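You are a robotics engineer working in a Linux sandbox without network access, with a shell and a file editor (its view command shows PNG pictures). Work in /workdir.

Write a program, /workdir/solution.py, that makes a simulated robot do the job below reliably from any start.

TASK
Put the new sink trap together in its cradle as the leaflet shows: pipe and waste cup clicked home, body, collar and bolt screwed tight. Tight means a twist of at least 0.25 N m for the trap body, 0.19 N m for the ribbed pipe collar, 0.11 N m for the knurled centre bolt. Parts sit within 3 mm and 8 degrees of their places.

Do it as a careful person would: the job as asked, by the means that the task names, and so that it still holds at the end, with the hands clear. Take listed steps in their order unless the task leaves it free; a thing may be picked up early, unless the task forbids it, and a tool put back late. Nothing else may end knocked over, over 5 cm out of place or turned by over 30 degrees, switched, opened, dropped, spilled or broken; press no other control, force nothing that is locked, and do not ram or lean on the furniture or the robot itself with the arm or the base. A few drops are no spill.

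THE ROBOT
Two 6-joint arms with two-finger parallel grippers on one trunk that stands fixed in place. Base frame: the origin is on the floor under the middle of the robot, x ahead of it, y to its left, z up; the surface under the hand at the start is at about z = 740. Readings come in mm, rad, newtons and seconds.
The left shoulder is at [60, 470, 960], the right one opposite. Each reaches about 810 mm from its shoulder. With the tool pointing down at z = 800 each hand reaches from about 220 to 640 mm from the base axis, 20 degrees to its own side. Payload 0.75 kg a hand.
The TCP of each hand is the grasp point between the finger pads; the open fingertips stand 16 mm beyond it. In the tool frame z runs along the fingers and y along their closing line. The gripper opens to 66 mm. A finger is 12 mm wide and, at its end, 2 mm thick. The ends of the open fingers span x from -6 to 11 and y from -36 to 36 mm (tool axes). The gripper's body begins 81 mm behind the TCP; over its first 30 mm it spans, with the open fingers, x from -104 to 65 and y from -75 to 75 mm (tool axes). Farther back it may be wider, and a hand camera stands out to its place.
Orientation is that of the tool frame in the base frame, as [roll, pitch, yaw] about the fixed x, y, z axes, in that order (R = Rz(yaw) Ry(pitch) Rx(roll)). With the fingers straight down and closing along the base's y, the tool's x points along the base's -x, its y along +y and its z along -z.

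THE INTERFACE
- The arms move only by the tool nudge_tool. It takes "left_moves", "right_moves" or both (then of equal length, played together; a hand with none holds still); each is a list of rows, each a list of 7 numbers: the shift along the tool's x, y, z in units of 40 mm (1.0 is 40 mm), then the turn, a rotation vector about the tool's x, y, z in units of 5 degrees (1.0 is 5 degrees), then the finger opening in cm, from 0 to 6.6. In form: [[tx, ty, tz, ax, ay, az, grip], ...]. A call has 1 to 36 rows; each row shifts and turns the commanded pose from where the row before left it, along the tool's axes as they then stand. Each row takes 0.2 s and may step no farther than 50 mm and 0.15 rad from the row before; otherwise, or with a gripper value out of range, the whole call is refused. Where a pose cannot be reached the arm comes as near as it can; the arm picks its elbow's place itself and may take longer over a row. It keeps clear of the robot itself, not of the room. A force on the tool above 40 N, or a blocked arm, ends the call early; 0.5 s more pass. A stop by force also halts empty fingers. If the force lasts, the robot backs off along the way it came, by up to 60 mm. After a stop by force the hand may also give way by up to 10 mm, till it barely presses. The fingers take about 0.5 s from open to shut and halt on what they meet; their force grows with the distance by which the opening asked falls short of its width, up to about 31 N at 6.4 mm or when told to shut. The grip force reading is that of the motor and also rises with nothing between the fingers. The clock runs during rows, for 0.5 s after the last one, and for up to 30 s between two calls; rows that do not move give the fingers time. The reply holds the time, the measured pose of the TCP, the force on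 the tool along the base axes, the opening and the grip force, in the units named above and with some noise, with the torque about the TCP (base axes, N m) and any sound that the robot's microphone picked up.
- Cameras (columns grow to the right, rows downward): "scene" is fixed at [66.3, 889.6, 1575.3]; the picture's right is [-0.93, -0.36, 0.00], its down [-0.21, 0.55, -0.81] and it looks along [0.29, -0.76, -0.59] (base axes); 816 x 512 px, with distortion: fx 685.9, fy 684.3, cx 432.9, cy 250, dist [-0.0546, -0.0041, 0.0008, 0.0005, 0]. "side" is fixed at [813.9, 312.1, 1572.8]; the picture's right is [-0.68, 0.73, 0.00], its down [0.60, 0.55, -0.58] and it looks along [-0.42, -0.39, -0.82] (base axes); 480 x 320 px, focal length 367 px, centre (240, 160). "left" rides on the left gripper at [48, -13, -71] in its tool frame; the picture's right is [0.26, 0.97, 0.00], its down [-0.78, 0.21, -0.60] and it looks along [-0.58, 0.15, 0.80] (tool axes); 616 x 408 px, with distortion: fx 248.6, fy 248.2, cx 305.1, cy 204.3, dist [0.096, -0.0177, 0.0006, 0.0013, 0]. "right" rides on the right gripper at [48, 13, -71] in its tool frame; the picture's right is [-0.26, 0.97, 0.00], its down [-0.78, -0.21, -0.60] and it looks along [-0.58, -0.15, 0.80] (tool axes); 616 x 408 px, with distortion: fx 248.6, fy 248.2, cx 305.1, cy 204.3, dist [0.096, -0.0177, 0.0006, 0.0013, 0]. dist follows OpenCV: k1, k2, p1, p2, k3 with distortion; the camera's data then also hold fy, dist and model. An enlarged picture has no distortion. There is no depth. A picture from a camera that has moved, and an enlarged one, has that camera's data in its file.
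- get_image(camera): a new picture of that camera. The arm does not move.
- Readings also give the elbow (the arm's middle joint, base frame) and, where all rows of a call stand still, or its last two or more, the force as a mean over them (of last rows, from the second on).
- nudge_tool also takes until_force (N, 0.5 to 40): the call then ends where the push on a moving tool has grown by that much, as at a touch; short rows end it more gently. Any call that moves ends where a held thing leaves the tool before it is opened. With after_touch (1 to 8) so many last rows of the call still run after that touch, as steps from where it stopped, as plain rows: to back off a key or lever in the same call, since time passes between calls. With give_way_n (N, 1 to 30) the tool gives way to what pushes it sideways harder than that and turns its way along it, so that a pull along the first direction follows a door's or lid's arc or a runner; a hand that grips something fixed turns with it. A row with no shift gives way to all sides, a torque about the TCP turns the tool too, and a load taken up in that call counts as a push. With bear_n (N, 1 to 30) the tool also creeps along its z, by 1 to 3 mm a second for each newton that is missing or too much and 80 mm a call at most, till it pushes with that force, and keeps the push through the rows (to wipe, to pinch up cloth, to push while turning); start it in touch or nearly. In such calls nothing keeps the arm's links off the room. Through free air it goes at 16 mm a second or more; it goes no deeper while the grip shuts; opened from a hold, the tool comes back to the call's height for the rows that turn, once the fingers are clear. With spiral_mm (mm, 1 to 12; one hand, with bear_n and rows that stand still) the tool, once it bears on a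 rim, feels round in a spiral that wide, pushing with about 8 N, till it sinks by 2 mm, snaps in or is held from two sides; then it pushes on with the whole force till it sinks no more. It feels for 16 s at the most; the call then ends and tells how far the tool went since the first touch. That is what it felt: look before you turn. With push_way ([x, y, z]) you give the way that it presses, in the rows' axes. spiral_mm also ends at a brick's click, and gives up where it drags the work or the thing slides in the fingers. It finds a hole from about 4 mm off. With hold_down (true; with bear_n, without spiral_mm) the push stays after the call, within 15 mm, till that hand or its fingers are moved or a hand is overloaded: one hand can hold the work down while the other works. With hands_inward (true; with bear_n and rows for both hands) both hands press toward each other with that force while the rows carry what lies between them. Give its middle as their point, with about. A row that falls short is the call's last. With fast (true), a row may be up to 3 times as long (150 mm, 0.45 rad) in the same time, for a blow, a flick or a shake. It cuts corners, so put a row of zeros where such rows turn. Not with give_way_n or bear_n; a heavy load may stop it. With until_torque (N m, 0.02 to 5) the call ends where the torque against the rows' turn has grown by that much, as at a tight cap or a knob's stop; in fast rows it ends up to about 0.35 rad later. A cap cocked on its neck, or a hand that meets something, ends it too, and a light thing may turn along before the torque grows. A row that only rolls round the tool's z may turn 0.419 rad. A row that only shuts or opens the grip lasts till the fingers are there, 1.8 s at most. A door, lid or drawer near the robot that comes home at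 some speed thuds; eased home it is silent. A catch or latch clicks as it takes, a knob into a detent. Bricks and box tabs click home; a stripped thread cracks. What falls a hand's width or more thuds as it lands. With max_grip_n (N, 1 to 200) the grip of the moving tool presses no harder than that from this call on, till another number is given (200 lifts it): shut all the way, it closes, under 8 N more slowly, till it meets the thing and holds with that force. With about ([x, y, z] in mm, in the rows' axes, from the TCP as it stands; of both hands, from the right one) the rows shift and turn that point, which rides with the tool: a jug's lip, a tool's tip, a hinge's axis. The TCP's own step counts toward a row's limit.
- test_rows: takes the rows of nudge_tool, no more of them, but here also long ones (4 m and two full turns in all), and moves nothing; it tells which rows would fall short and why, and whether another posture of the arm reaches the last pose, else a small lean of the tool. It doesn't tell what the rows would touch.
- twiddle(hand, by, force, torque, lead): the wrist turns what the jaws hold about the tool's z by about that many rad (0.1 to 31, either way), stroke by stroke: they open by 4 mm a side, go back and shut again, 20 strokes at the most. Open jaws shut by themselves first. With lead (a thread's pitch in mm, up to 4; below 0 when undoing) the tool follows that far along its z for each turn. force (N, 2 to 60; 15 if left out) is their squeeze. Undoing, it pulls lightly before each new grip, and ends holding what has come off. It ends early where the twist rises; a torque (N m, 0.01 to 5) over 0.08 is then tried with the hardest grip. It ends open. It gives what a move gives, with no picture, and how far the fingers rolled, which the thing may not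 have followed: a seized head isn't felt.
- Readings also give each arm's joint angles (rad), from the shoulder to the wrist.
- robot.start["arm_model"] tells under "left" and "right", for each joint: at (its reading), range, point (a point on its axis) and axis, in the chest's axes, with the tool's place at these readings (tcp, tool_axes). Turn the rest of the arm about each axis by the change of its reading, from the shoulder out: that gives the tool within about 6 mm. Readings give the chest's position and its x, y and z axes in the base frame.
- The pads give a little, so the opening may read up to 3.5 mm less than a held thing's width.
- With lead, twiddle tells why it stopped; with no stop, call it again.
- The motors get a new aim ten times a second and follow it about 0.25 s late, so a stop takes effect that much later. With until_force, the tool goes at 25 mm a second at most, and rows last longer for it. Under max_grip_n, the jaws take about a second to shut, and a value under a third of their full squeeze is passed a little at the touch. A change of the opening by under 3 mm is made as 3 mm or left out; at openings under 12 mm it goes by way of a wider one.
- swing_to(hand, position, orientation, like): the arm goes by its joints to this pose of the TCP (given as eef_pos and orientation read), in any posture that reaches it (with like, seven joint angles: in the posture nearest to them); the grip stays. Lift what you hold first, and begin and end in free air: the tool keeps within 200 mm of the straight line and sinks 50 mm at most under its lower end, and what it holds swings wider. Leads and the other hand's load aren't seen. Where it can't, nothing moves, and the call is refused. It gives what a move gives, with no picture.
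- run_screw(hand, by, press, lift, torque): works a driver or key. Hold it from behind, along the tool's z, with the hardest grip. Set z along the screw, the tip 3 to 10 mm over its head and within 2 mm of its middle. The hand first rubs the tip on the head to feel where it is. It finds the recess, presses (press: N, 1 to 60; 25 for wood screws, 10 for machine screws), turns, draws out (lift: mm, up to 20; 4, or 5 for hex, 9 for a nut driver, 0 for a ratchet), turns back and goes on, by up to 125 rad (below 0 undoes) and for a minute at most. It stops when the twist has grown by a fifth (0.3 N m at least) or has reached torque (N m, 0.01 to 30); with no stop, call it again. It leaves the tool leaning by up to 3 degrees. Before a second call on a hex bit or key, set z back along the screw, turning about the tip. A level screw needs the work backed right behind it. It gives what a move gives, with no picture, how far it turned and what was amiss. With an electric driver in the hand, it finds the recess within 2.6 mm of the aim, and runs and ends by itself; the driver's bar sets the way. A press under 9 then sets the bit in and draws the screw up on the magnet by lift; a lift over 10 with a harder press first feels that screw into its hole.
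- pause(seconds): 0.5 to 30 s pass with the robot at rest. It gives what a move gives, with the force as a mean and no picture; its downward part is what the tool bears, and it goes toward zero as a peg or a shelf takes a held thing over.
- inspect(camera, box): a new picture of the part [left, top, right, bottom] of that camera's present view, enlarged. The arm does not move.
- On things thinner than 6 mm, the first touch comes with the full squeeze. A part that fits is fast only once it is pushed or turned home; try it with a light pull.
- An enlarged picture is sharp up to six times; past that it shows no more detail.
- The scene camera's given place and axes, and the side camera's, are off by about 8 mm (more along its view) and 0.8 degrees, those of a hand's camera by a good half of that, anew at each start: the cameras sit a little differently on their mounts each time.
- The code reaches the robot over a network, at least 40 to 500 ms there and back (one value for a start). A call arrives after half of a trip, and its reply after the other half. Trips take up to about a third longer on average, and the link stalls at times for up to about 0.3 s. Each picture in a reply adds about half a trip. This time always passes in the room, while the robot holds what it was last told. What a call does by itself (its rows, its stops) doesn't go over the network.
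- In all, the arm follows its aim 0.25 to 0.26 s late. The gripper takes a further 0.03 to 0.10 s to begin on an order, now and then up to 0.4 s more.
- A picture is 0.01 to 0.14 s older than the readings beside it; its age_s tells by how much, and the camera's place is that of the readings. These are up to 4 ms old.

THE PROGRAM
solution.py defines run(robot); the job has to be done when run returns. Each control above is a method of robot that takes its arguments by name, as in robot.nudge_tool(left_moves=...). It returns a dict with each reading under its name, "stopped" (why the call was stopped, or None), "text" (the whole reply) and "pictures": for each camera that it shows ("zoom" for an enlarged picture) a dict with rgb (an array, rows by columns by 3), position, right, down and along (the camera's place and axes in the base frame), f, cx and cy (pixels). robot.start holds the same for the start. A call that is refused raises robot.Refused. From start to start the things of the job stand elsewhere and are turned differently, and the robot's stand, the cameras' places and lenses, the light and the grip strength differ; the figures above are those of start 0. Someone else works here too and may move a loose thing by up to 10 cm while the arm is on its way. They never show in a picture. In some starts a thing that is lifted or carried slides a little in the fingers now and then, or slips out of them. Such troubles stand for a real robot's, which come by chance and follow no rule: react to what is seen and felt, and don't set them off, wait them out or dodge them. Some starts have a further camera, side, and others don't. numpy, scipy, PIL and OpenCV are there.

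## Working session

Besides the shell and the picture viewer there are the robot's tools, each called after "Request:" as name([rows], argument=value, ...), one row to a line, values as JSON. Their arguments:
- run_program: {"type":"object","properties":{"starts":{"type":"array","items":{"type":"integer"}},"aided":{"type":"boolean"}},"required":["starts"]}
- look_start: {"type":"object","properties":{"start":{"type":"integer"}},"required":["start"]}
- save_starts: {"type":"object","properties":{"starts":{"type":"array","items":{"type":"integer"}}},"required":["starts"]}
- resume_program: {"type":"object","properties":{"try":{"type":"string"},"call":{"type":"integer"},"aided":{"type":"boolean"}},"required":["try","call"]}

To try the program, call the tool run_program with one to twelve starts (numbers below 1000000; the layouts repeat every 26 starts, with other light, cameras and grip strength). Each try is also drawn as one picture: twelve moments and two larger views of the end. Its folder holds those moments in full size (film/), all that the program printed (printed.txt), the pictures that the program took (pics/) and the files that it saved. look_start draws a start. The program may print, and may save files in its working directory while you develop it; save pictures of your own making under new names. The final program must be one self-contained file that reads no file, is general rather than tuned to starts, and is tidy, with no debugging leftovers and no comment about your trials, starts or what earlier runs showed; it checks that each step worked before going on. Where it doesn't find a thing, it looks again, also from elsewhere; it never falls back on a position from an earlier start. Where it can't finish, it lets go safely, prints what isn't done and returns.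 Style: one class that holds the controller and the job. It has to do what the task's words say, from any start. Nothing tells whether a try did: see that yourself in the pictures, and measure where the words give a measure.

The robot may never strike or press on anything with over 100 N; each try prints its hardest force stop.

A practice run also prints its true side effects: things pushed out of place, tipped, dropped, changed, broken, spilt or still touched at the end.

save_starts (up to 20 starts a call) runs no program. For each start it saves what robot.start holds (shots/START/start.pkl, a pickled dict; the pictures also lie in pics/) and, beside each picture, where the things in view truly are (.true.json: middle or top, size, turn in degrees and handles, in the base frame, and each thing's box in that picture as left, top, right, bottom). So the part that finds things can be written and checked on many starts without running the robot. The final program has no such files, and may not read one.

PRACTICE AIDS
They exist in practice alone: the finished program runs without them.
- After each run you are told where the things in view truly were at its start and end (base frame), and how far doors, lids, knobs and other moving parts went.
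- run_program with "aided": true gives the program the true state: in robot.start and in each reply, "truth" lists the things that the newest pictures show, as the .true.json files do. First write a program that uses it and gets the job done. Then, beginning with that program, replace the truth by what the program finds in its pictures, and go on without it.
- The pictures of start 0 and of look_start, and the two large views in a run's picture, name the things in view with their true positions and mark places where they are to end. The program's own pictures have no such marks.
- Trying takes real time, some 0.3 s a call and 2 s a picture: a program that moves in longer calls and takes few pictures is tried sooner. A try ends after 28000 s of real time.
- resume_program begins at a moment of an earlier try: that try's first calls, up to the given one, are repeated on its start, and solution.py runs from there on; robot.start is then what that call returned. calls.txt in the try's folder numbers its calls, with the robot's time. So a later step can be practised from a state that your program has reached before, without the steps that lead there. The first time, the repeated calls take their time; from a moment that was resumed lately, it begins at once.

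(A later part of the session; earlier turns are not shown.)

```bash
cd /workdir && cat src/f_control.py
```

```text
# ---------------------------------------------------------------- the controller and the job

class Setback(Exception):
    """A step didn't go as it should."""


class TrapFitter:
    """Puts the trap together. One Kalman filter holds where the parts and cameras are and how each arm's true pose
    differs from its readings; every picture feeds it. The parts that are in their places make up the 'trap'."""

    def __init__(self, robot):
        self.robot, self.reply = robot, robot.start
        self.cameras = [name for name in robot.start['pictures'] if name not in HANDS]
        self.gains = {name: white_balance(picture) for name, picture in robot.start['pictures'].items()}
        self.first_views = {name: make_view(picture, self.gains[name]) for name, picture in robot.start['pictures'].items()}
        self.arms = {hand: Record(q=None, aim=None, sides=np.zeros(6), offsets=np.zeros(6), opening=OPEN, gap=OPEN,
                                  held=None) for hand in HANDS}
        self.solids = dict(SHAPES, board=BOARD, trap=BOWL)
        names = [(hand, piece) for hand in HANDS for piece in ('base', 'joints', 'tip')] + self.cameras + list(self.solids)
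        self.slots = {name: slice(6 * i, 6 * i + 6) for i, name in enumerate(names)}
        self.doubt = np.zeros((6 * len(names), 6 * len(names)))
        self.frames, self.done, self.clicks, self.failed_grips = {}, [], 0, []
        self.random = np.random.default_rng(0)
        self.take_in(robot.start)
        for hand, arm in self.arms.items():
            arm.aim = arm.q + slack(arm.q, 0)
            arm.given_mount = inverse(self.read_pose(hand)) @ self.first_views[hand].given
            arm.mount = self.true_mount(self.first_views[hand], arm)
            self.assume((hand, 'base'), SHOULDERS[hand], freedom((3, 3, 4), 0.5, 0.5))
            self.assume((hand, 'joints'), np.eye(4), np.diag((1, 0.7, 0.7, 2.6, 2.2, 2.6)) * DEG)
            self.assume((hand, 'tip'), np.eye(4), freedom(0.7, 0.5, 0.3))
        for camera in self.cameras:
            self.assume(camera, self.first_views[camera].given, freedom((8, 8, 15), 0.9, 0.9))
        for camera, view in self.first_views.items():
            self.label(view, camera)

    # -------- readings

    def read_pose(self, hand):
        axes = Rotation.from_euler('xyz', self.reply[hand + '_orientation']).as_matrix()
        return pose(self.reply[hand + '_eef_pos'], axes)

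    def take_in(self, reply):
        """Keep a reply's readings. The joint angles are coarse, so the tool's pose sharpens them."""
        self.reply = reply
        sounds = reply.get('text', '').partition('heard:')[2].partition('\n')[0]
        self.clicks += sounds.count('snap') - sounds.count('pop')
        for hand, arm in self.arms.items():
            q = np.delete(reply[hand + '_joint angles'], 2) * JOINT_SIGNS[hand]
            tool = SHOULDERS[hand] @ links(q)[6]
            weight = np.repeat((1 / 0.1, 1 / 0.0015), 3)
            slopes = self.joint_leverage(SHOULDERS[hand], q, tool[:3, 3]) * weight[:, None]
            miss = difference(tool, self.read_pose(hand)) * weight
            q = q + np.linalg.solve(slopes.T @ slopes + np.eye(6) / 0.001 ** 2, slopes.T @ miss)
            if arm.q is not None:
                tip = self.slots[hand, 'tip']
                self.doubt[tip, tip] += freedom(0.3, 0.06, 0.06) ** 2 * min(1, norm(q - arm.q) / 0.5)
            arm.q, arm.gap = q, reply[hand + '_finger_gap']

    # -------- what is known of the arms and the things

    @staticmethod
    def true_mount(view, arm):
        """Where a hand's camera truly sits, from how it sees the open fingers."""
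        view.pose = arm.given_mount
        found = fit(fingers(arm.gap), np.eye(4), [view], freedom(4.5, 0.35, 0.35))
        return inverse(found.pose) @ arm.given_mount

    @staticmethod
    def joint_leverage(base, q, about):
        return np.array([leverage(base @ frame, about)[:, 3:] @ axis for frame, (_, axis) in zip(links(q), JOINTS)]).T

    def assume(self, name, frame, loose):
        """Start afresh on something's pose, with so much freedom along its own axes."""
        slot = self.slots[name]
        self.frames[name] = frame
        self.doubt[slot], self.doubt[:, slot] = 0, 0
        self.doubt[slot, slot] = loose @ loose.T

    def tool(self, hand, q=None):
        """The tool's true pose, now or at other joint readings."""
        arm = self.arms[hand]
        return self.frames[hand, 'base'] @ links((arm.q if q is None else q) + arm.offsets)[6] @ self.frames[hand, 'tip']

    def posture(self, hand, tools):
        """The joint readings at which the tool truly has these poses."""
        from_shoulder = inverse(self.frames[hand, 'base']) @ tools @ inverse(self.frames[hand, 'tip'])
        return postures(from_shoulder) - self.arms[hand].offsets

    def holder(self, name):
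        return next((hand for hand, arm in self.arms.items() if arm.held == name), None)

    def where(self, name):
        hand = self.holder(name)
        return self.tool(hand) @ self.frames[name] if hand else self.frames[name]

    def things(self, but=()):
        """The trap and the other parts whose places are known."""
        return [name for name in self.solids if name in self.frames and name not in ('board', *but)]

    def corners(self, name):
        return carry(self.where(name), outer_points(self.solids[name]))

    def loosen(self, name, shift, tilt, spin=0.0):
        """Allow for a thing having moved by about so many mm and degrees."""
        slot = self.slots[name]
        self.doubt[slot, slot] += freedom(shift, tilt, spin) ** 2

    def loosen_board(self, shift):
        """Allow for the board having slid by about so many mm, with all that lies on it."""
        slopes = np.zeros((len(self.doubt), 6))
        for name in ['board'] + self.things():
            if not self.holder(name):
                slopes[self.slots[name]] = inverse(leverage(self.frames[name], self.frames['board'][:3, 3]))
        slopes = slopes @ freedom((shift, shift, 0), 0, 0.15 * shift)
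        self.doubt += slopes @ slopes.T

    def arm_slopes(self, hand, q, about):
        """How a point fixed to the hand depends on the filter's unknowns."""
        slopes, base = np.zeros((6, len(self.doubt))), self.frames[hand, 'base']
        slopes[:, self.slots[hand, 'base']] = leverage(base, about)
        slopes[:, self.slots[hand, 'joints']] = self.joint_leverage(base, q + self.arms[hand].offsets, about)
        slopes[:, self.slots[hand, 'tip']] = leverage(self.tool(hand, q), about)
        return slopes

    def slopes(self, name, view, about):
        """How a thing's pose as a view sees it depends on the filter's unknowns."""
        slopes = np.zeros((6, len(self.doubt)))
        if view.camera in HANDS:
            slopes -= self.arm_slopes(view.camera, view.q[view.camera], about)
        else:
            slopes[:, self.slots[view.camera]] -= leverage(self.frames[view.camera], about)
        slopes[:, self.slots[name]] += leverage(self.seen_at(name, view), about)
        hand = self.holder(name)
        if hand:
            slopes += self.arm_slopes(hand, view.q[hand], about)
        return slopes

    def seen_at(self, name, view):
        hand = self.holder(name)
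        return self.tool(hand, view.q[hand]) @ self.frames[name] if hand else self.frames[name]

    def amend(self, change):
        for name, slot in self.slots.items():
            if name[1:] == ('joints',):
                self.arms[name[0]].offsets += change[slot]
            elif name in self.frames:
                self.frames[name] = self.frames[name] @ pose(change[slot][:3], turn(change[slot][3:]))

    # -------- looking

    def label(self, view, camera):
        """Note with a view how the arms stood when it was taken."""
        view.camera = camera
        view.q = {hand: arm.q for hand, arm in self.arms.items()}
        view.gaps = {hand: arm.gap for hand, arm in self.arms.items()}
        if camera in HANDS:
            tool = inverse(SHOULDERS[camera]) @ view.given @ inverse(self.arms[camera].given_mount)
            view.q[camera] = postures(tool)
        return self.orient(view)

    def orient(self, view):
        """Give a view its camera's pose as best known now."""
        camera = view.camera
        view.pose = self.tool(camera, view.q[camera]) @ self.arms[camera].mount if camera in HANDS else self.frames[camera]
        return view

    def look(self, camera, points=None, border=10):
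        """A new picture; with points, enlarged to what lies within a border (mm) round them."""
        whole = Record(**vars(self.first_views[camera]))
        whole.q = {hand: arm.q for hand, arm in self.arms.items()}
        self.orient(whole)
        box = None
        if points is not None and in_picture(whole, points).any():
            pixels = project(whole, points[(points - whole.pose[:3, 3]) @ whole.pose[:3, 2] > 10])
            margin = border / pixel_size(whole, points.mean(0))
            low, high = np.maximum(pixels.min(0) - margin, 0), np.minimum(pixels.max(0) + margin, whole.size)
            half = whole.size * np.clip(((high - low) / whole.size).max(), 1 / 6, 1) / 2
            middle = np.clip((low + high) / 2, half, whole.size - half)
            if half[0] < 0.42 * whole.size[0]:
                box = [int(value) for value in (*(middle - half), *(middle + half))]
        reply = self.robot.inspect(camera=camera, box=box) if box else self.robot.get_image(camera=camera)
        return self.label(make_view(reply['pictures']['zoom' if box else camera], self.gains[camera]), camera)

    def arm_solids(self, hand, q, gap):
        """An arm in a posture: the fingers, the rest of the hand, the upper arm and the forearm."""
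        frames = [self.frames[hand, 'base'] @ frame for frame in links(q + self.arms[hand].offsets)]
        return placed(hand_solids(hand, gap), self.tool(hand, q)) + placed(UPPER_ARM_SOLID, frames[1]) \
            + placed(FOREARM_SOLID, frames[2])

    def in_the_way(self, view, name):
        """What can hide a thing in a view."""
        solids = placed(FITTINGS, self.frames['board'])
        for hand in HANDS:
            solids += self.arm_solids(hand, view.q[hand], view.gaps[hand])[:2 if hand == view.camera else None]
        for other in self.things(but=[name]):
            solids += placed(self.solids[other], self.seen_at(other, view))
        return solids

    def compare(self, view, name):
        """Fit a thing to a view within what the filter allows."""
        solids, at, others = self.solids[name], self.seen_at(name, self.orient(view)), self.in_the_way(view, name)
        points = outline(placed(solids, at), view, 8, others).points
        about = points.mean(0) if len(points) else at[:3, 3]
        slopes = self.slopes(name, view, about)
        depth = np.r_[0.003 * (about - view.pose[:3, 3]), 0, 0, 0]
        floor = freedom(0.06 + 0.3 * pixel_size(view, about), *[0.06 if name == 'board' else 0.25] * 2) ** 2
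        prior = slopes @ self.doubt @ slopes.T + floor + np.outer(depth, depth)
        found = fit(solids, at, [view], np.linalg.cholesky(prior), carry(inverse(at), about), others)
        found.prior, found.gain = prior, self.doubt @ slopes.T @ np.linalg.inv(prior)
        return found

    def spout_turn(self, at, views):
        """The turn of the body about its axis at which the views show its spout best, and how much better than now."""
        spins = spun(Z, np.arange(0, 360, 5) * DEG)
        evidence = np.zeros(len(spins))
        for view in views:
            size, others = pixel_size(view, at[:3, 3]), self.in_the_way(view, 'body')
            step = int(np.clip(round(0.9 / size), 1, 8))
            nudges = np.stack(np.meshgrid(*[np.arange(-2, 3) * 0.7 / size] * 2), -1).reshape(-1, 1, 2)
            for k, spin in enumerate(spins):
                barrel, spout = placed(SHAPES['body'], at @ spin)
                edges = outline([spout], view, 2, [barrel] + others)
                if len(edges.points):
                    evidence[k] += len(edges.points) * max(match(view, edges, edges.pixels + nudges, step).max() - 0.27, 0)
        return spins[evidence.argmax()], evidence.max() - evidence[[-1, 0, 1]].max()

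    def see(self, view, name, least=0.45):
        """Whether a view shows a thing about where it is believed to be; if so, the filter learns from that."""
        found = self.compare(view, name)
        if name == 'body' and found.score > 0.3:
            spin, gain = self.spout_turn(found.pose, [view])
            if gain > 15:
                self.frames[name] = self.frames[name] @ spin
                self.loosen(name, 0, 0, 4)
                found = self.compare(view, name)
        if found.score < least - FAINT.get(name, 0) or found.count < 25 or found.strain > 40:
            return False
        self.learn(found, found.gain)
        return True

    def learn(self, found, gain):
        self.amend(gain @ found.change)
        self.doubt -= gain @ (found.prior - found.spread) @ gain.T
        self.doubt = (self.doubt + self.doubt.T) / 2

    def best_guess(self, name, views, guesses, enough):
        """Fit a part to the views from one guess (pose, freedom, handicap) after another till one rates high enough,
        and take it to be where the best of them puts it."""
        own, best = np.zeros((len(self.doubt), 1)), Record(score=-np.inf)
        own[self.slots[name]] = 1
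        for at, loose, handicap in guesses:
            self.assume(name, at, loose)
            scores = []
            for view in views:
                found = self.compare(view, name)
                if found.count >= 25:
                    scores.append(found.score - 0.002 * found.strain)
                    if found.score > 0.25:
                        self.learn(found, found.gain * own)
            trial = Record(score=np.mean(scores or [0]) - handicap, pose=self.frames[name])
            best = max(best, trial, key=lambda trial: trial.score)
            if best.score > enough:
                break
        self.assume(name, best.pose, freedom(0.7, 1.5, 3 * (name == 'body')))
        return best.score

    # -------- moving

    def play(self, hand, aims, **options):
        """Send the motors through these aims. True if nothing stopped them."""
        arm = self.arms[hand]
        stations = [links(arm.aim)[6]]
        for goal in links(aims)[6]:
            change = difference(stations[-1], goal)
            count = int(max(norm(change[:3]) / 45, norm(change[3:]) / 0.14)) + 1
            stations += [moved(stations[-1], change * k / count, stations[-1][:3, 3]) for k in range(1, count + 1)]
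        steps = inverse(np.array(stations[:-1])) @ np.array(stations[1:])
        rows = [[*(step[:3, 3] / 40), *(turn_vector(step) / (5 * DEG)), arm.opening / 10] for step in steps]
        for chunk in np.array_split(np.array(rows), -(-len(rows) // 36)):
            self.take_in(self.robot.nudge_tool(**{hand + '_moves': chunk.tolist()}, **options))
            if self.reply['stopped']:
                arm.aim, arm.sides = arm.q + slack(arm.q, 0), np.zeros(6)
                return False
        arm.aim = aims[-1]
        return True

    def follow(self, hand, path, rest=1, relax=False, **options):
        """Lead the joints through free air along a path, with their sag and friction made up for. Relaxed, they
        then stay where they are; otherwise they go on precisely, but creep."""
        arm = self.arms[hand]
        path = np.concatenate([path] + [path[-1:]] * (rest + 2 * relax))
        sides = []
        for step in np.diff(path, axis=0, prepend=[arm.q]):
            arm.sides = np.clip(arm.sides + step / 0.0005, -1, 1)
            sides.append(arm.sides)
        if relax:
            arm.sides = sides[-1] = np.zeros(6)
        if not self.play(hand, path + slack(path, np.array(sides)), **options):
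            return False
        arm.aim = arm.q + slack(arm.q, arm.sides)
        return np.abs(arm.q - path[-1]).max() < 0.1

    def bear(self, hand, tools, presses, **options):
        """Lead the tool through poses while it presses straight down with so many newtons at each."""
        arm, aims, last = self.arms[hand], [], self.arms[hand].q
        for q, press in zip(self.posture(hand, tools), presses + np.zeros(len(tools))):
            grip = carry(self.tool(hand, q), (3, 0, 8))
            lever = self.joint_leverage(self.frames[hand, 'base'], q + arm.offsets, grip)[2] / 1000
            arm.sides, last = np.clip(arm.sides + (q - last) / 0.002, -1, 1), q
            aims.append(q + slack(q, arm.sides) - press * lever / STIFFNESS)
        return self.play(hand, np.array(aims), **options)

    def glide(self, hand, goal, step=10.0, **options):
        """Go straight to a pose, by so many mm a row."""
        path = self.posture(hand, straight(self.tool(hand), goal, step))
        if leeway(path).min() < -0.12:
            raise Setback('a pose is out of reach')
        return self.follow(hand, path, **options)

    def steer(self, hand, shift, point=(0, 0, 0)):
        """Shift a point that rides with the tool by a little. Small turns reach the motors only coarsely, so the aim
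        is merely shifted, by the nudge that does it best with each joint sticking till its friction is overcome."""
        arm, q = self.arms[hand], self.arms[hand].q
        aimed, friction = links(arm.aim)[6], slack(q, 1) - slack(q, 0)
        rates = inverse(self.joint_leverage(np.eye(4), arm.aim, aimed[:3, 3]))[:, :3] @ aimed[:3, :3]
        effects = self.joint_leverage(self.frames[hand, 'base'], q + arm.offsets, carry(self.tool(hand), point))[:3]
        pulls = arm.sides * friction + NUDGES @ rates.T
        moves = (pulls - np.clip(pulls, -friction, friction)) @ effects.T
        best = (norm(moves - shift) ** 2 + 0.015 * norm(NUDGES) ** 2).argmin()
        if not self.play(hand, postures(aimed @ pose(NUDGES[best]))[None]):
            raise Setback('the hand was held up')
        step = arm.q - q
        arm.sides = np.where(np.abs(step) > 0.0015, np.sign(step), np.clip((pulls[best] - step) / friction, -1, 1))

    def settle(self, hand, goal, within=1.2):
        """Close in on a pose till the tool is there within so many mm; whether it came that near, or nearly."""
        for _ in range(9):
            miss = goal[:3, 3] - self.tool(hand)[:3, 3]
            if norm(miss) < within:
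                break
            self.steer(hand, 0.8 * miss / max(1, norm(miss) / 3))
        return norm(goal[:3, 3] - self.tool(hand)[:3, 3]) < 2 * within

    def lower(self, hand, point, goal, gate):
        """Bring a point that rides with the tool down to a goal in short steps, pressing lightly at the most. It waits
        to be lined up before it passes the gate, a height above the goal. Returns how far off it ended."""
        pressed, miss = 0.0, carry(self.tool(hand), point) - goal
        for count in range(30):
            lined_up = norm(miss[:2]) < 0.45 + 0.02 * count or miss[2] < gate - 1
            if pressed > 7 or (lined_up and abs(miss[2]) < 0.6) or (gate > 0 and miss[2] < 0):
                break
            if miss[2] > gate + 2 or not lined_up:
                down = np.clip(0.6 * (miss[2] - gate - min(gate + 0.3, 1.2)), -0.8 * (gate == 0), 3)
            else:
                down = min(miss[2] * 0.8, 1.5 if miss[2] > gate - 3 else 4)
            self.steer(hand, np.r_[-0.8 * miss[:2] / max(1, norm(miss[:2]) / 2), -down], point)
            height, miss = miss[2], carry(self.tool(hand), point) - goal
            pressed = max(0.0, pressed + down - (height - miss[2]))
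        return norm(miss)

    def set_fingers(self, hand, opening, force=200):
        arm = self.arms[hand]
        arm.opening = float(np.clip(opening, 0, OPEN))
        self.play(hand, arm.aim[None], max_grip_n=force)

    # -------- keeping clear

    def obstacles(self, but=()):
        solids = placed(BOARD + FITTINGS + SURROUNDINGS, self.frames['board'])
        for name in self.things(but):
            if not self.holder(name):
                solids += placed(self.solids[name], self.frames[name])
        return solids

    def arm_balls(self, hand, q, gap=None, load=True):
        """Balls that cover the hand, what it holds and the forearm, at each of some postures."""
        arm = self.arms[hand]
        balls = hand_balls(hand, arm.gap if gap is None else gap)
        if arm.held and load:
            points = carry(self.frames[arm.held], outer_points(SHAPES[arm.held]))
            balls = np.r_[balls, np.c_[points, np.ones(len(points))]]
        forearm = self.frames[hand, 'base'] @ links(q + arm.offsets)[2]
        return np.concatenate([balls_at(self.tool(hand, q), balls),
                               balls_at(forearm, np.array([(0, 0, z, 36) for z in range(0, 300, 55)]))], -2)

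    def room(self, hand, q):
        """How far each of the arm's balls is from the things, and lastly the arm from the other, at some postures."""
        balls = self.arm_balls(hand, q)
        other = self.arm_balls(OTHER[hand], self.arms[OTHER[hand]].q)
        large, other = balls[:, balls[0, :, 3] > 3, None], other[other[:, 3] > 3]
        apart = norm(large[..., :3] - other[:, :3]) - large[..., 3] - other[:, 3] - 25
        return np.c_[clearance(balls, self.obstacles()), apart.min((-1, -2))]

    def awkwardness(self, hand, tools, gap, solids, least):
        """What speaks against each of some poses of the tool; infinite where it is out of reach or hits a solid."""
        q = self.posture(hand, tools)
        costs = np.full(q.shape[:-1], np.inf)
        within = leeway(q) > 0
        if within.any():
            q = q[within]
            balls = self.arm_balls(hand, q, gap, load=False)
            gaps = clearance(balls, solids, 26.0) - 0.2 * balls[..., 3] - least
            strain = np.maximum(0.45 - np.minimum(q - LOWEST, HIGHEST - q), 0)
            costs[within] = np.where(gaps.min(1) > 0, 0, np.inf) + 0.05 * (np.exp(-gaps / 4) * (4 + balls[..., 3])).sum(1) \
                + 8 * (strain ** 2).sum(1) + 0.04 * q[:, 3] ** 2 + 0.04 * q[:, 5] ** 2
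        return costs

    def way_via(self, hand, corners, ends):
        """The way through some postures, and how clear it is, given the room at its ends: 0 is well clear of
        everything, and -1 only just."""
        pieces = [corners[:1]]
        for a, b in zip(corners, corners[1:]):
            places = links(np.linspace(a, b, 12))[6][:, :3, 3]
            count = np.ceil(max(norm(np.diff(places, axis=0)).sum() / 26, np.abs(b - a).max() / 0.1))
            pieces.append(np.linspace(a, b, int(count) + 1)[1:])
        path = np.concatenate(pieces)
        places = self.tool(hand, path)[:, None, :3, 3]
        wanted = np.minimum(30, np.minimum(*(ends[k] + 0.2 * norm(places - places[k]) for k in (0, -1))))
        spare = ((self.room(hand, path) - wanted) / (4 + 0.45 * np.maximum(wanted, 0))).min(1)[min(1, len(path) - 1):]
        return Record(path=path[-len(spare):], corners=corners, spare=spare.min(),
                      cost=(np.minimum(spare, 0) ** 2).sum() + 0.02 * len(path))

    def way_to(self, hand, goal, apart):
        """A short and clear way to a pose that should lie so far apart from the other arm. Ways that rise at their
        ends are tried first; if none of them will do, the clearest is bent at random till it does."""
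        start, end = self.arms[hand].q, self.posture(hand, goal)
        ends = self.room(hand, np.array([start, end]))
        ends[1, -1] = max(ends[1, -1], apart)

        def raised(q, up, back):
            tool = self.tool(hand, q)
            inward = unit((SHOULDERS[hand][:3, 3] - tool[:3, 3]) * (1, 1, 0))
            return np.clip(self.posture(hand, shifted(tool, up * Z + back * inward)), LOWEST, HIGHEST) if up else q

        lifts = ((0, 0), (50, 0), (100, 0), (170, 20), (250, 50), (60, 100), (160, 150), (280, 180))
        routes = [np.array([start, raised(start, *a), raised(end, *b), end]) for a in lifts for b in lifts]
        ways = []
        for corners in sorted(routes, key=lambda corners: norm(np.diff(self.tool(hand, corners)[:, :3, 3], axis=0)).sum()):
            ways.append(self.way_via(hand, corners, ends))
            if ways[-1].spare > -0.1:
                return ways[-1]
        best = max(ways, key=lambda way: way.spare)
        bent = self.way_via(hand, np.r_[[start], best.path[np.arange(1, 4) * len(best.path) // 4], [end]], ends)
        for _ in range(200):
            if max(best.spare, bent.spare) > -0.5:
                break
            corners, k = bent.corners.copy(), self.random.integers(1, 4)
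            corners[k] = np.clip(corners[k] + self.random.normal(size=6) * self.random.uniform(0.02, 0.15), LOWEST, HIGHEST)
            bent = min(bent, self.way_via(hand, corners, ends), key=lambda way: way.cost)
        return max(best, bent, key=lambda way: way.spare)

    def reach(self, hand, goal, make_way=True, **options):
        """Go to a pose if there is a clear way to it; the other arm may have to make way."""
        way, other = self.way_to(hand, goal, 15 * make_way), OTHER[hand]
        if make_way and way.spare < -0.1 and norm(self.tool(other)[:3, 3] - PARKED[other][:3, 3]) > 20:
            self.reach(other, PARKED[other], make_way=False, relax=True)
            way = self.way_to(hand, goal, 0)
        if way.spare > -1 and not self.follow(hand, way.path, **options):
            raise Setback('the arm was stopped on its way')
        return way.spare > -1

    def travel(self, hand, goal, **options):
        if not self.reach(hand, goal, **options):
            raise Setback('there is no free way for the arm')
```

```bash
cd /workdir && cat src/h_plan.py; sed -n 70,128p src/e_arm.py
```

```text
    # -------- planning

    @staticmethod
    def grips(name):
        """Poses of the tool that hold a part, in its frame, by kind and azimuth, and what speaks against each kind."""
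        part = PARTS[name]
        if name in BY_THE_WALL:
            radius = SHAPES[name][0].corners[:, 0].mean()
            kinds = [(pose((0, side * radius, part.height + rise)) @ tool_axes(0, tilt) @ pose((-8, 0, -part.depth)),
                      2 * rise + 2 * tilt ** 2)
                     for side in (1, -1) for rise in (0, 1.3) for tilt in TILTS[(TILTS >= 0) & (TILTS < 1)]]
        else:
            kinds = [(pose(part.height * Z) @ tool_axes(0, tilt) @ pose(offset), cost + 0.5 * tilt ** 2) for tilt in TILTS
                     for offset, cost in (((-3, 0, -part.depth), 0), ((-3 - 3 * np.sign(tilt), 0, -14.5), 3))]
        poses, costs = map(np.array, zip(*kinds))
        return spun(Z, AZIMUTHS) @ poses[:, None], costs[:, None]

    @staticmethod
    def opening(name):
        return min(OPEN, PARTS[name].width + 14)

    @staticmethod
    def stand_off(tools, share=1.0):
        """Where the tool waits and looks before it closes in."""
        return shifted(tools, 45 * share * unit(Z - tools[..., :3, 2]))

    @staticmethod
    def backed(tools, by):
        return tools @ pose(-by * Z)

    def on_axis(self, name, height):
        """A part's pose on the trap's axis, with its foot at a height; the body is turned as its thread begins."""
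        trap = self.frames['trap']
        yaw = heading(self.frames['board'][:3, 0]) + (SPOUT - BODY_TURN) * (name == 'body')
        return pose(carry(trap, height * Z), turn(swing(Z, trap[:3, 2])) @ turn(yaw * Z))

    def trap_before(self, name):
        """The trap as it will stand when it is a part's turn."""
        solids = placed(BOWL, self.frames['trap'])
        for earlier in parts_before(name):
            solids += placed(SHAPES[earlier], self.on_axis(earlier, PARTS[earlier].seat))
        return solids

    def handling_costs(self, hand, name, at, grips, solids, rise=30, leniency=0):
        """What speaks against each of some grips for taking a part from a pose, or for leaving it there."""
        tools, own = at @ grips, placed(SHAPES[name], at)
        costs = np.where(tools[..., 2, 2] < -0.25, 0.0, np.inf)
        for poses, gap, things, least, weight in ((tools, self.opening(name), solids + own, 0.5, 0.5),
                                                  (tools, PARTS[name].width, solids, -0.5, 0.3),
                                                  (shifted(tools, rise * Z), PARTS[name].width, solids, 0, 0.3),
                                                  (self.stand_off(tools), self.opening(name), solids + own, 2, 0.2)):
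            left = np.isfinite(costs)
            costs[left] += weight * self.awkwardness(hand, poses[left], gap, things, least - leniency)
        return costs

    def fitting_costs(self, hand, name, grips, solids):
        part = PARTS[name]
        return 1.5 * self.handling_costs(hand, name, self.on_axis(name, part.drop + 1.5), grips, solids, part.entry - part.drop + 20)

    def stops(self, name):
        """Poses in which a part could be set down on the board, away from the other things."""
        board, now = self.frames['board'], self.where(name)
        local = np.stack(np.meshgrid(np.arange(-165, 70, 15), np.arange(-315, 316, 15), 0), -1).reshape(-1, 3)
        local = local[(local[:, 0] < -100) | (np.abs(local[:, 1]) > 170 + 0.7 * local[:, 0])]
        places = carry(board, local)
        things = [solid for other in self.things(but=[name]) for solid in placed(self.solids[other], self.where(other))]
        spare = clearance(np.c_[places + 8 * Z, np.zeros(len(places))], things + placed(FITTINGS, board), 95.0)
        spots = []
        for k in np.argsort(0.04 * norm(local) - spare):
            if spare[k] > SHAPES[name][0].radius + 15 and all(norm(places[k] - spot) > 110 for spot in spots):
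                spots.append(places[k])
        yaws = spun(Z, AZIMUTHS[::6])
        stops = [shifted(axes, spot) for spot in spots[:6] for axes in (yaws if name == 'body' else yaws[:1])]
        if lean(now) > (20 if self.holder(name) else 50) * DEG:
            middle = carry(now, SHAPES[name][0].middle)
            lying = shifted(now, -np.r_[middle[:2], self.corners(name)[:, 2].min()])
            stops += [shifted(axes @ lying, spot) for spot in spots[:4] for axes in yaws]
        return stops

    def plan(self, name, aside=False, ignored=(), ahead=False):
        """The best hand and grip to take a part with, now or ahead at its turn, and the pose in which to set it down
        first, if that is needed to get it to the trap or is asked for."""
        grips, kinds = self.grips(name)
        later = self.obstacles(['trap', name, *ignored]) + self.trap_before(name)
        now = later if ahead else self.obstacles([name, *ignored])

        def either_way(costs):
            return costs if name == 'body' else costs.min(-1, keepdims=True)

        def carrying(first, second):
            return kinds + first + either_way(second)

        taking = np.array([self.handling_costs(hand, name, self.where(name), grips, now) for hand in HANDS])
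        for hand, way in (entry[1:] for entry in self.failed_grips if entry[0] == name):
            taking[HANDS.index(hand)] += 2 * np.exp(-(norm(grips[..., :3, 2] - way) / 0.3) ** 2)
        fitting = np.array([self.fitting_costs(hand, name, grips, self.trap_before(name) if aside else later) for hand in HANDS])
        options = [(carrying(taking, fitting) + (np.inf if aside else 0), None)]
        if options[0][0].min() > 2 * DETOUR and np.isfinite(taking).any():
            stops = self.stops(name)
            there = [np.array([self.handling_costs(hand, name, stop, grips, later) for hand in HANDS]) for stop in stops]
            onward = [carrying(costs, fitting).min() for costs in there]
            for stop, costs, direct in zip(stops, there, onward):
                indirect = [carrying(costs, other).min() + DETOUR + rest for other, rest in zip(there, onward)]
                options.append((carrying(taking, costs) + DETOUR + min(direct, *indirect), stop))
        costs, stop = min(options, key=lambda option: option[0].min())
        side, *index = np.unravel_index(costs.argmin(), costs.shape)
        return Record(cost=costs.min(), hand=HANDS[side], grip=grips[tuple(index)], stop=stop)

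    def cup_holds(self, hand):
        """Poses from which a hand can keep the cup steady, each with what speaks against it and the room it takes."""
        holds = (spun(Z, AZIMUTHS[::2]) @ tool_axes(0, np.array([70, 82, 94])[:, None] * DEG)).reshape(-1, 4, 4) @ pose((-3, 0, -8))
        tools = self.on_axis(None, STEADYING) @ holds
        costs = sum(self.awkwardness(hand, self.backed(tools, by), OPEN, self.obstacles(), 0) for by in (0, 55)) / 4
        return [Record(pose=holds[k], cost=costs[k], solids=self.arm_solids(hand, self.posture(hand, tools[k]), OPEN))
                for k in np.argsort(costs)[:24] if np.isfinite(costs[k])]

    def sweep(self, hand, name, hold=None):
        """The grips, in their order, with which a hand best turns or presses a part on the trap's axis, perhaps while
        the other has a hold on the cup."""
        part, best = PARTS[name], Record(cost=np.inf, hand=hand, hold=hold)
        grips = self.grips(name)[0][np.flatnonzero((TILTS >= 0) & (TILTS < 1.1)) * 2]
        solids = self.obstacles([name]) + (hold.solids if hold else [])
        costs = self.handling_costs(hand, name, self.on_axis(None, part.seat), grips, solids, part.rest - part.seat)
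        for count in range(4, 9 if hold else 15) if part.pitch else (1,):
            worst = np.max([np.roll(costs, -k, 1) for k in range(count)], 0) - 3 * np.log(count) + (hold.cost if hold else 0)
            kind, first = np.unravel_index(worst.argmin(), worst.shape)
            if worst.min() < best.cost:
                best.cost, best.grips = worst.min(), grips[kind, (first + np.arange(count)[::-1]) % len(AZIMUTHS)]
        return best
    for z, radius in ((15, 1), (10, 1.6), (3, 2.6), (-6, 3.8), (-18, 5.5), (-32, 8), (-50, 10), (-68, 10)):
        back = 16 - max(z, -50)
        for x, side in itertools.product((-2.5 - 0.34 * back + radius, 8.5 + 0.3 * back - radius), (1, -1)):
            balls.append((x, side * (gap / 2 + 0.06 * back + radius), z, radius))
    side = -1 if hand == 'left' else 1
    balls += [(0, y, z, 21) for y in np.linspace(-58, 58, 6) for z in (-93, -109)]
    balls += [(53, 14 * side, -79, 15), (33, 10 * side, -95, 12), (0, 0, -125, 31), (0, 0, -165, 35), (0, 0, -200, 38),
              (-50, 0, -125, 22), (-82, 0, -120, 33)]
    return np.array(balls)


def hand_solids(hand, gap):
    """What of the hand can get in a camera's way, in the tool's frame."""
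    def section(side, z, x0, x1, y0, y1):
        return [(x, side * (gap / 2 + y), z) for x, y in ((x0, y0), (x1, y0), (x1, y1), (x0, y1))]
    solids = [prism(section(side, -75, -34, 32, 6, 38), section(side, 16.5, -2.4, 8.6, 0, 2.4), BLACK) for side in (1, -1)]
    return solids + [block((-20, -78, -105), (20, 78, -75), BLACK), block((-32, -32, -230), (32, 32, -105), BLACK),
                     block((-115, -25, -155), (-32, 25, -90), BLACK), block((20, -28, -105), (68, 28, -76), BLACK)]


UPPER_ARM_SOLID, FOREARM_SOLID = [block((-35, -35, -30), (70, 35, 340), BLACK)], [block((-35, -35, -30), (35, 35, 320), BLACK)]


def outer_points(solids):
    """Points round the outer corners of lathes."""
    circle = np.linspace(0, 2 * np.pi, 10, endpoint=False)
    points = []
    for solid in solids:
        outer = (solid.normals[:, 0] > 0.3) & (norm(solid.sides) > 1.3)
        heights = {(r, z) for start, side in zip(solid.corners[outer], solid.sides[outer])
                   for r, z in start + np.linspace(0, 1, int(norm(side) / 30) + 2)[:, None] * side}
        points += [carry(solid.at, np.c_[r * np.cos(circle), r * np.sin(circle), z + 0 * circle]) for r, z in heights]
    return np.concatenate(points)


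def clearance(balls, solids, far=60.0):
    """How far each ball (x, y, z, radius) is from the nearest solid; far at the most."""
    flat = balls.reshape(-1, 4)
    result = np.full(len(flat), far)
    for solid in solids:
        near = norm(flat[:, :3] - carry(solid.at, solid.middle)) - flat[:, 3] < solid.radius + result
        points = carry(inverse(solid.at), flat[near, :3])
        if solid.planes is not None:
            away = (points @ solid.normals.T - solid.planes).max(1)
        else:
            offsets = np.c_[norm(points[:, :2]), points[:, 2]][:, None] - solid.corners
            share = np.clip((offsets * solid.sides).sum(-1) / (solid.sides ** 2).sum(-1), 0, 1)
            below = offsets[..., 1] < 0
            leftward = offsets[..., 1] * solid.sides[:, 0] > offsets[..., 0] * solid.sides[:, 1]
            inside = ((below != np.roll(below, -1, 1)) & (leftward != below)).sum(1) % 2
            away = norm(offsets - share[..., None] * solid.sides).min(1) * (1 - 2 * inside)
        result[near] = np.minimum(result[near], away - flat[near, 3])
    return result.reshape(balls.shape[:-1])


def balls_at(poses, balls):
    """Balls given in a frame, at each of its poses."""
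    places = balls[:, :3] @ np.swapaxes(poses[..., :3, :3], -1, -2) + poses[..., None, :3, 3]
    return np.concatenate([places, np.broadcast_to(balls[:, 3:], places.shape[:-1] + (1,))], -1)
```

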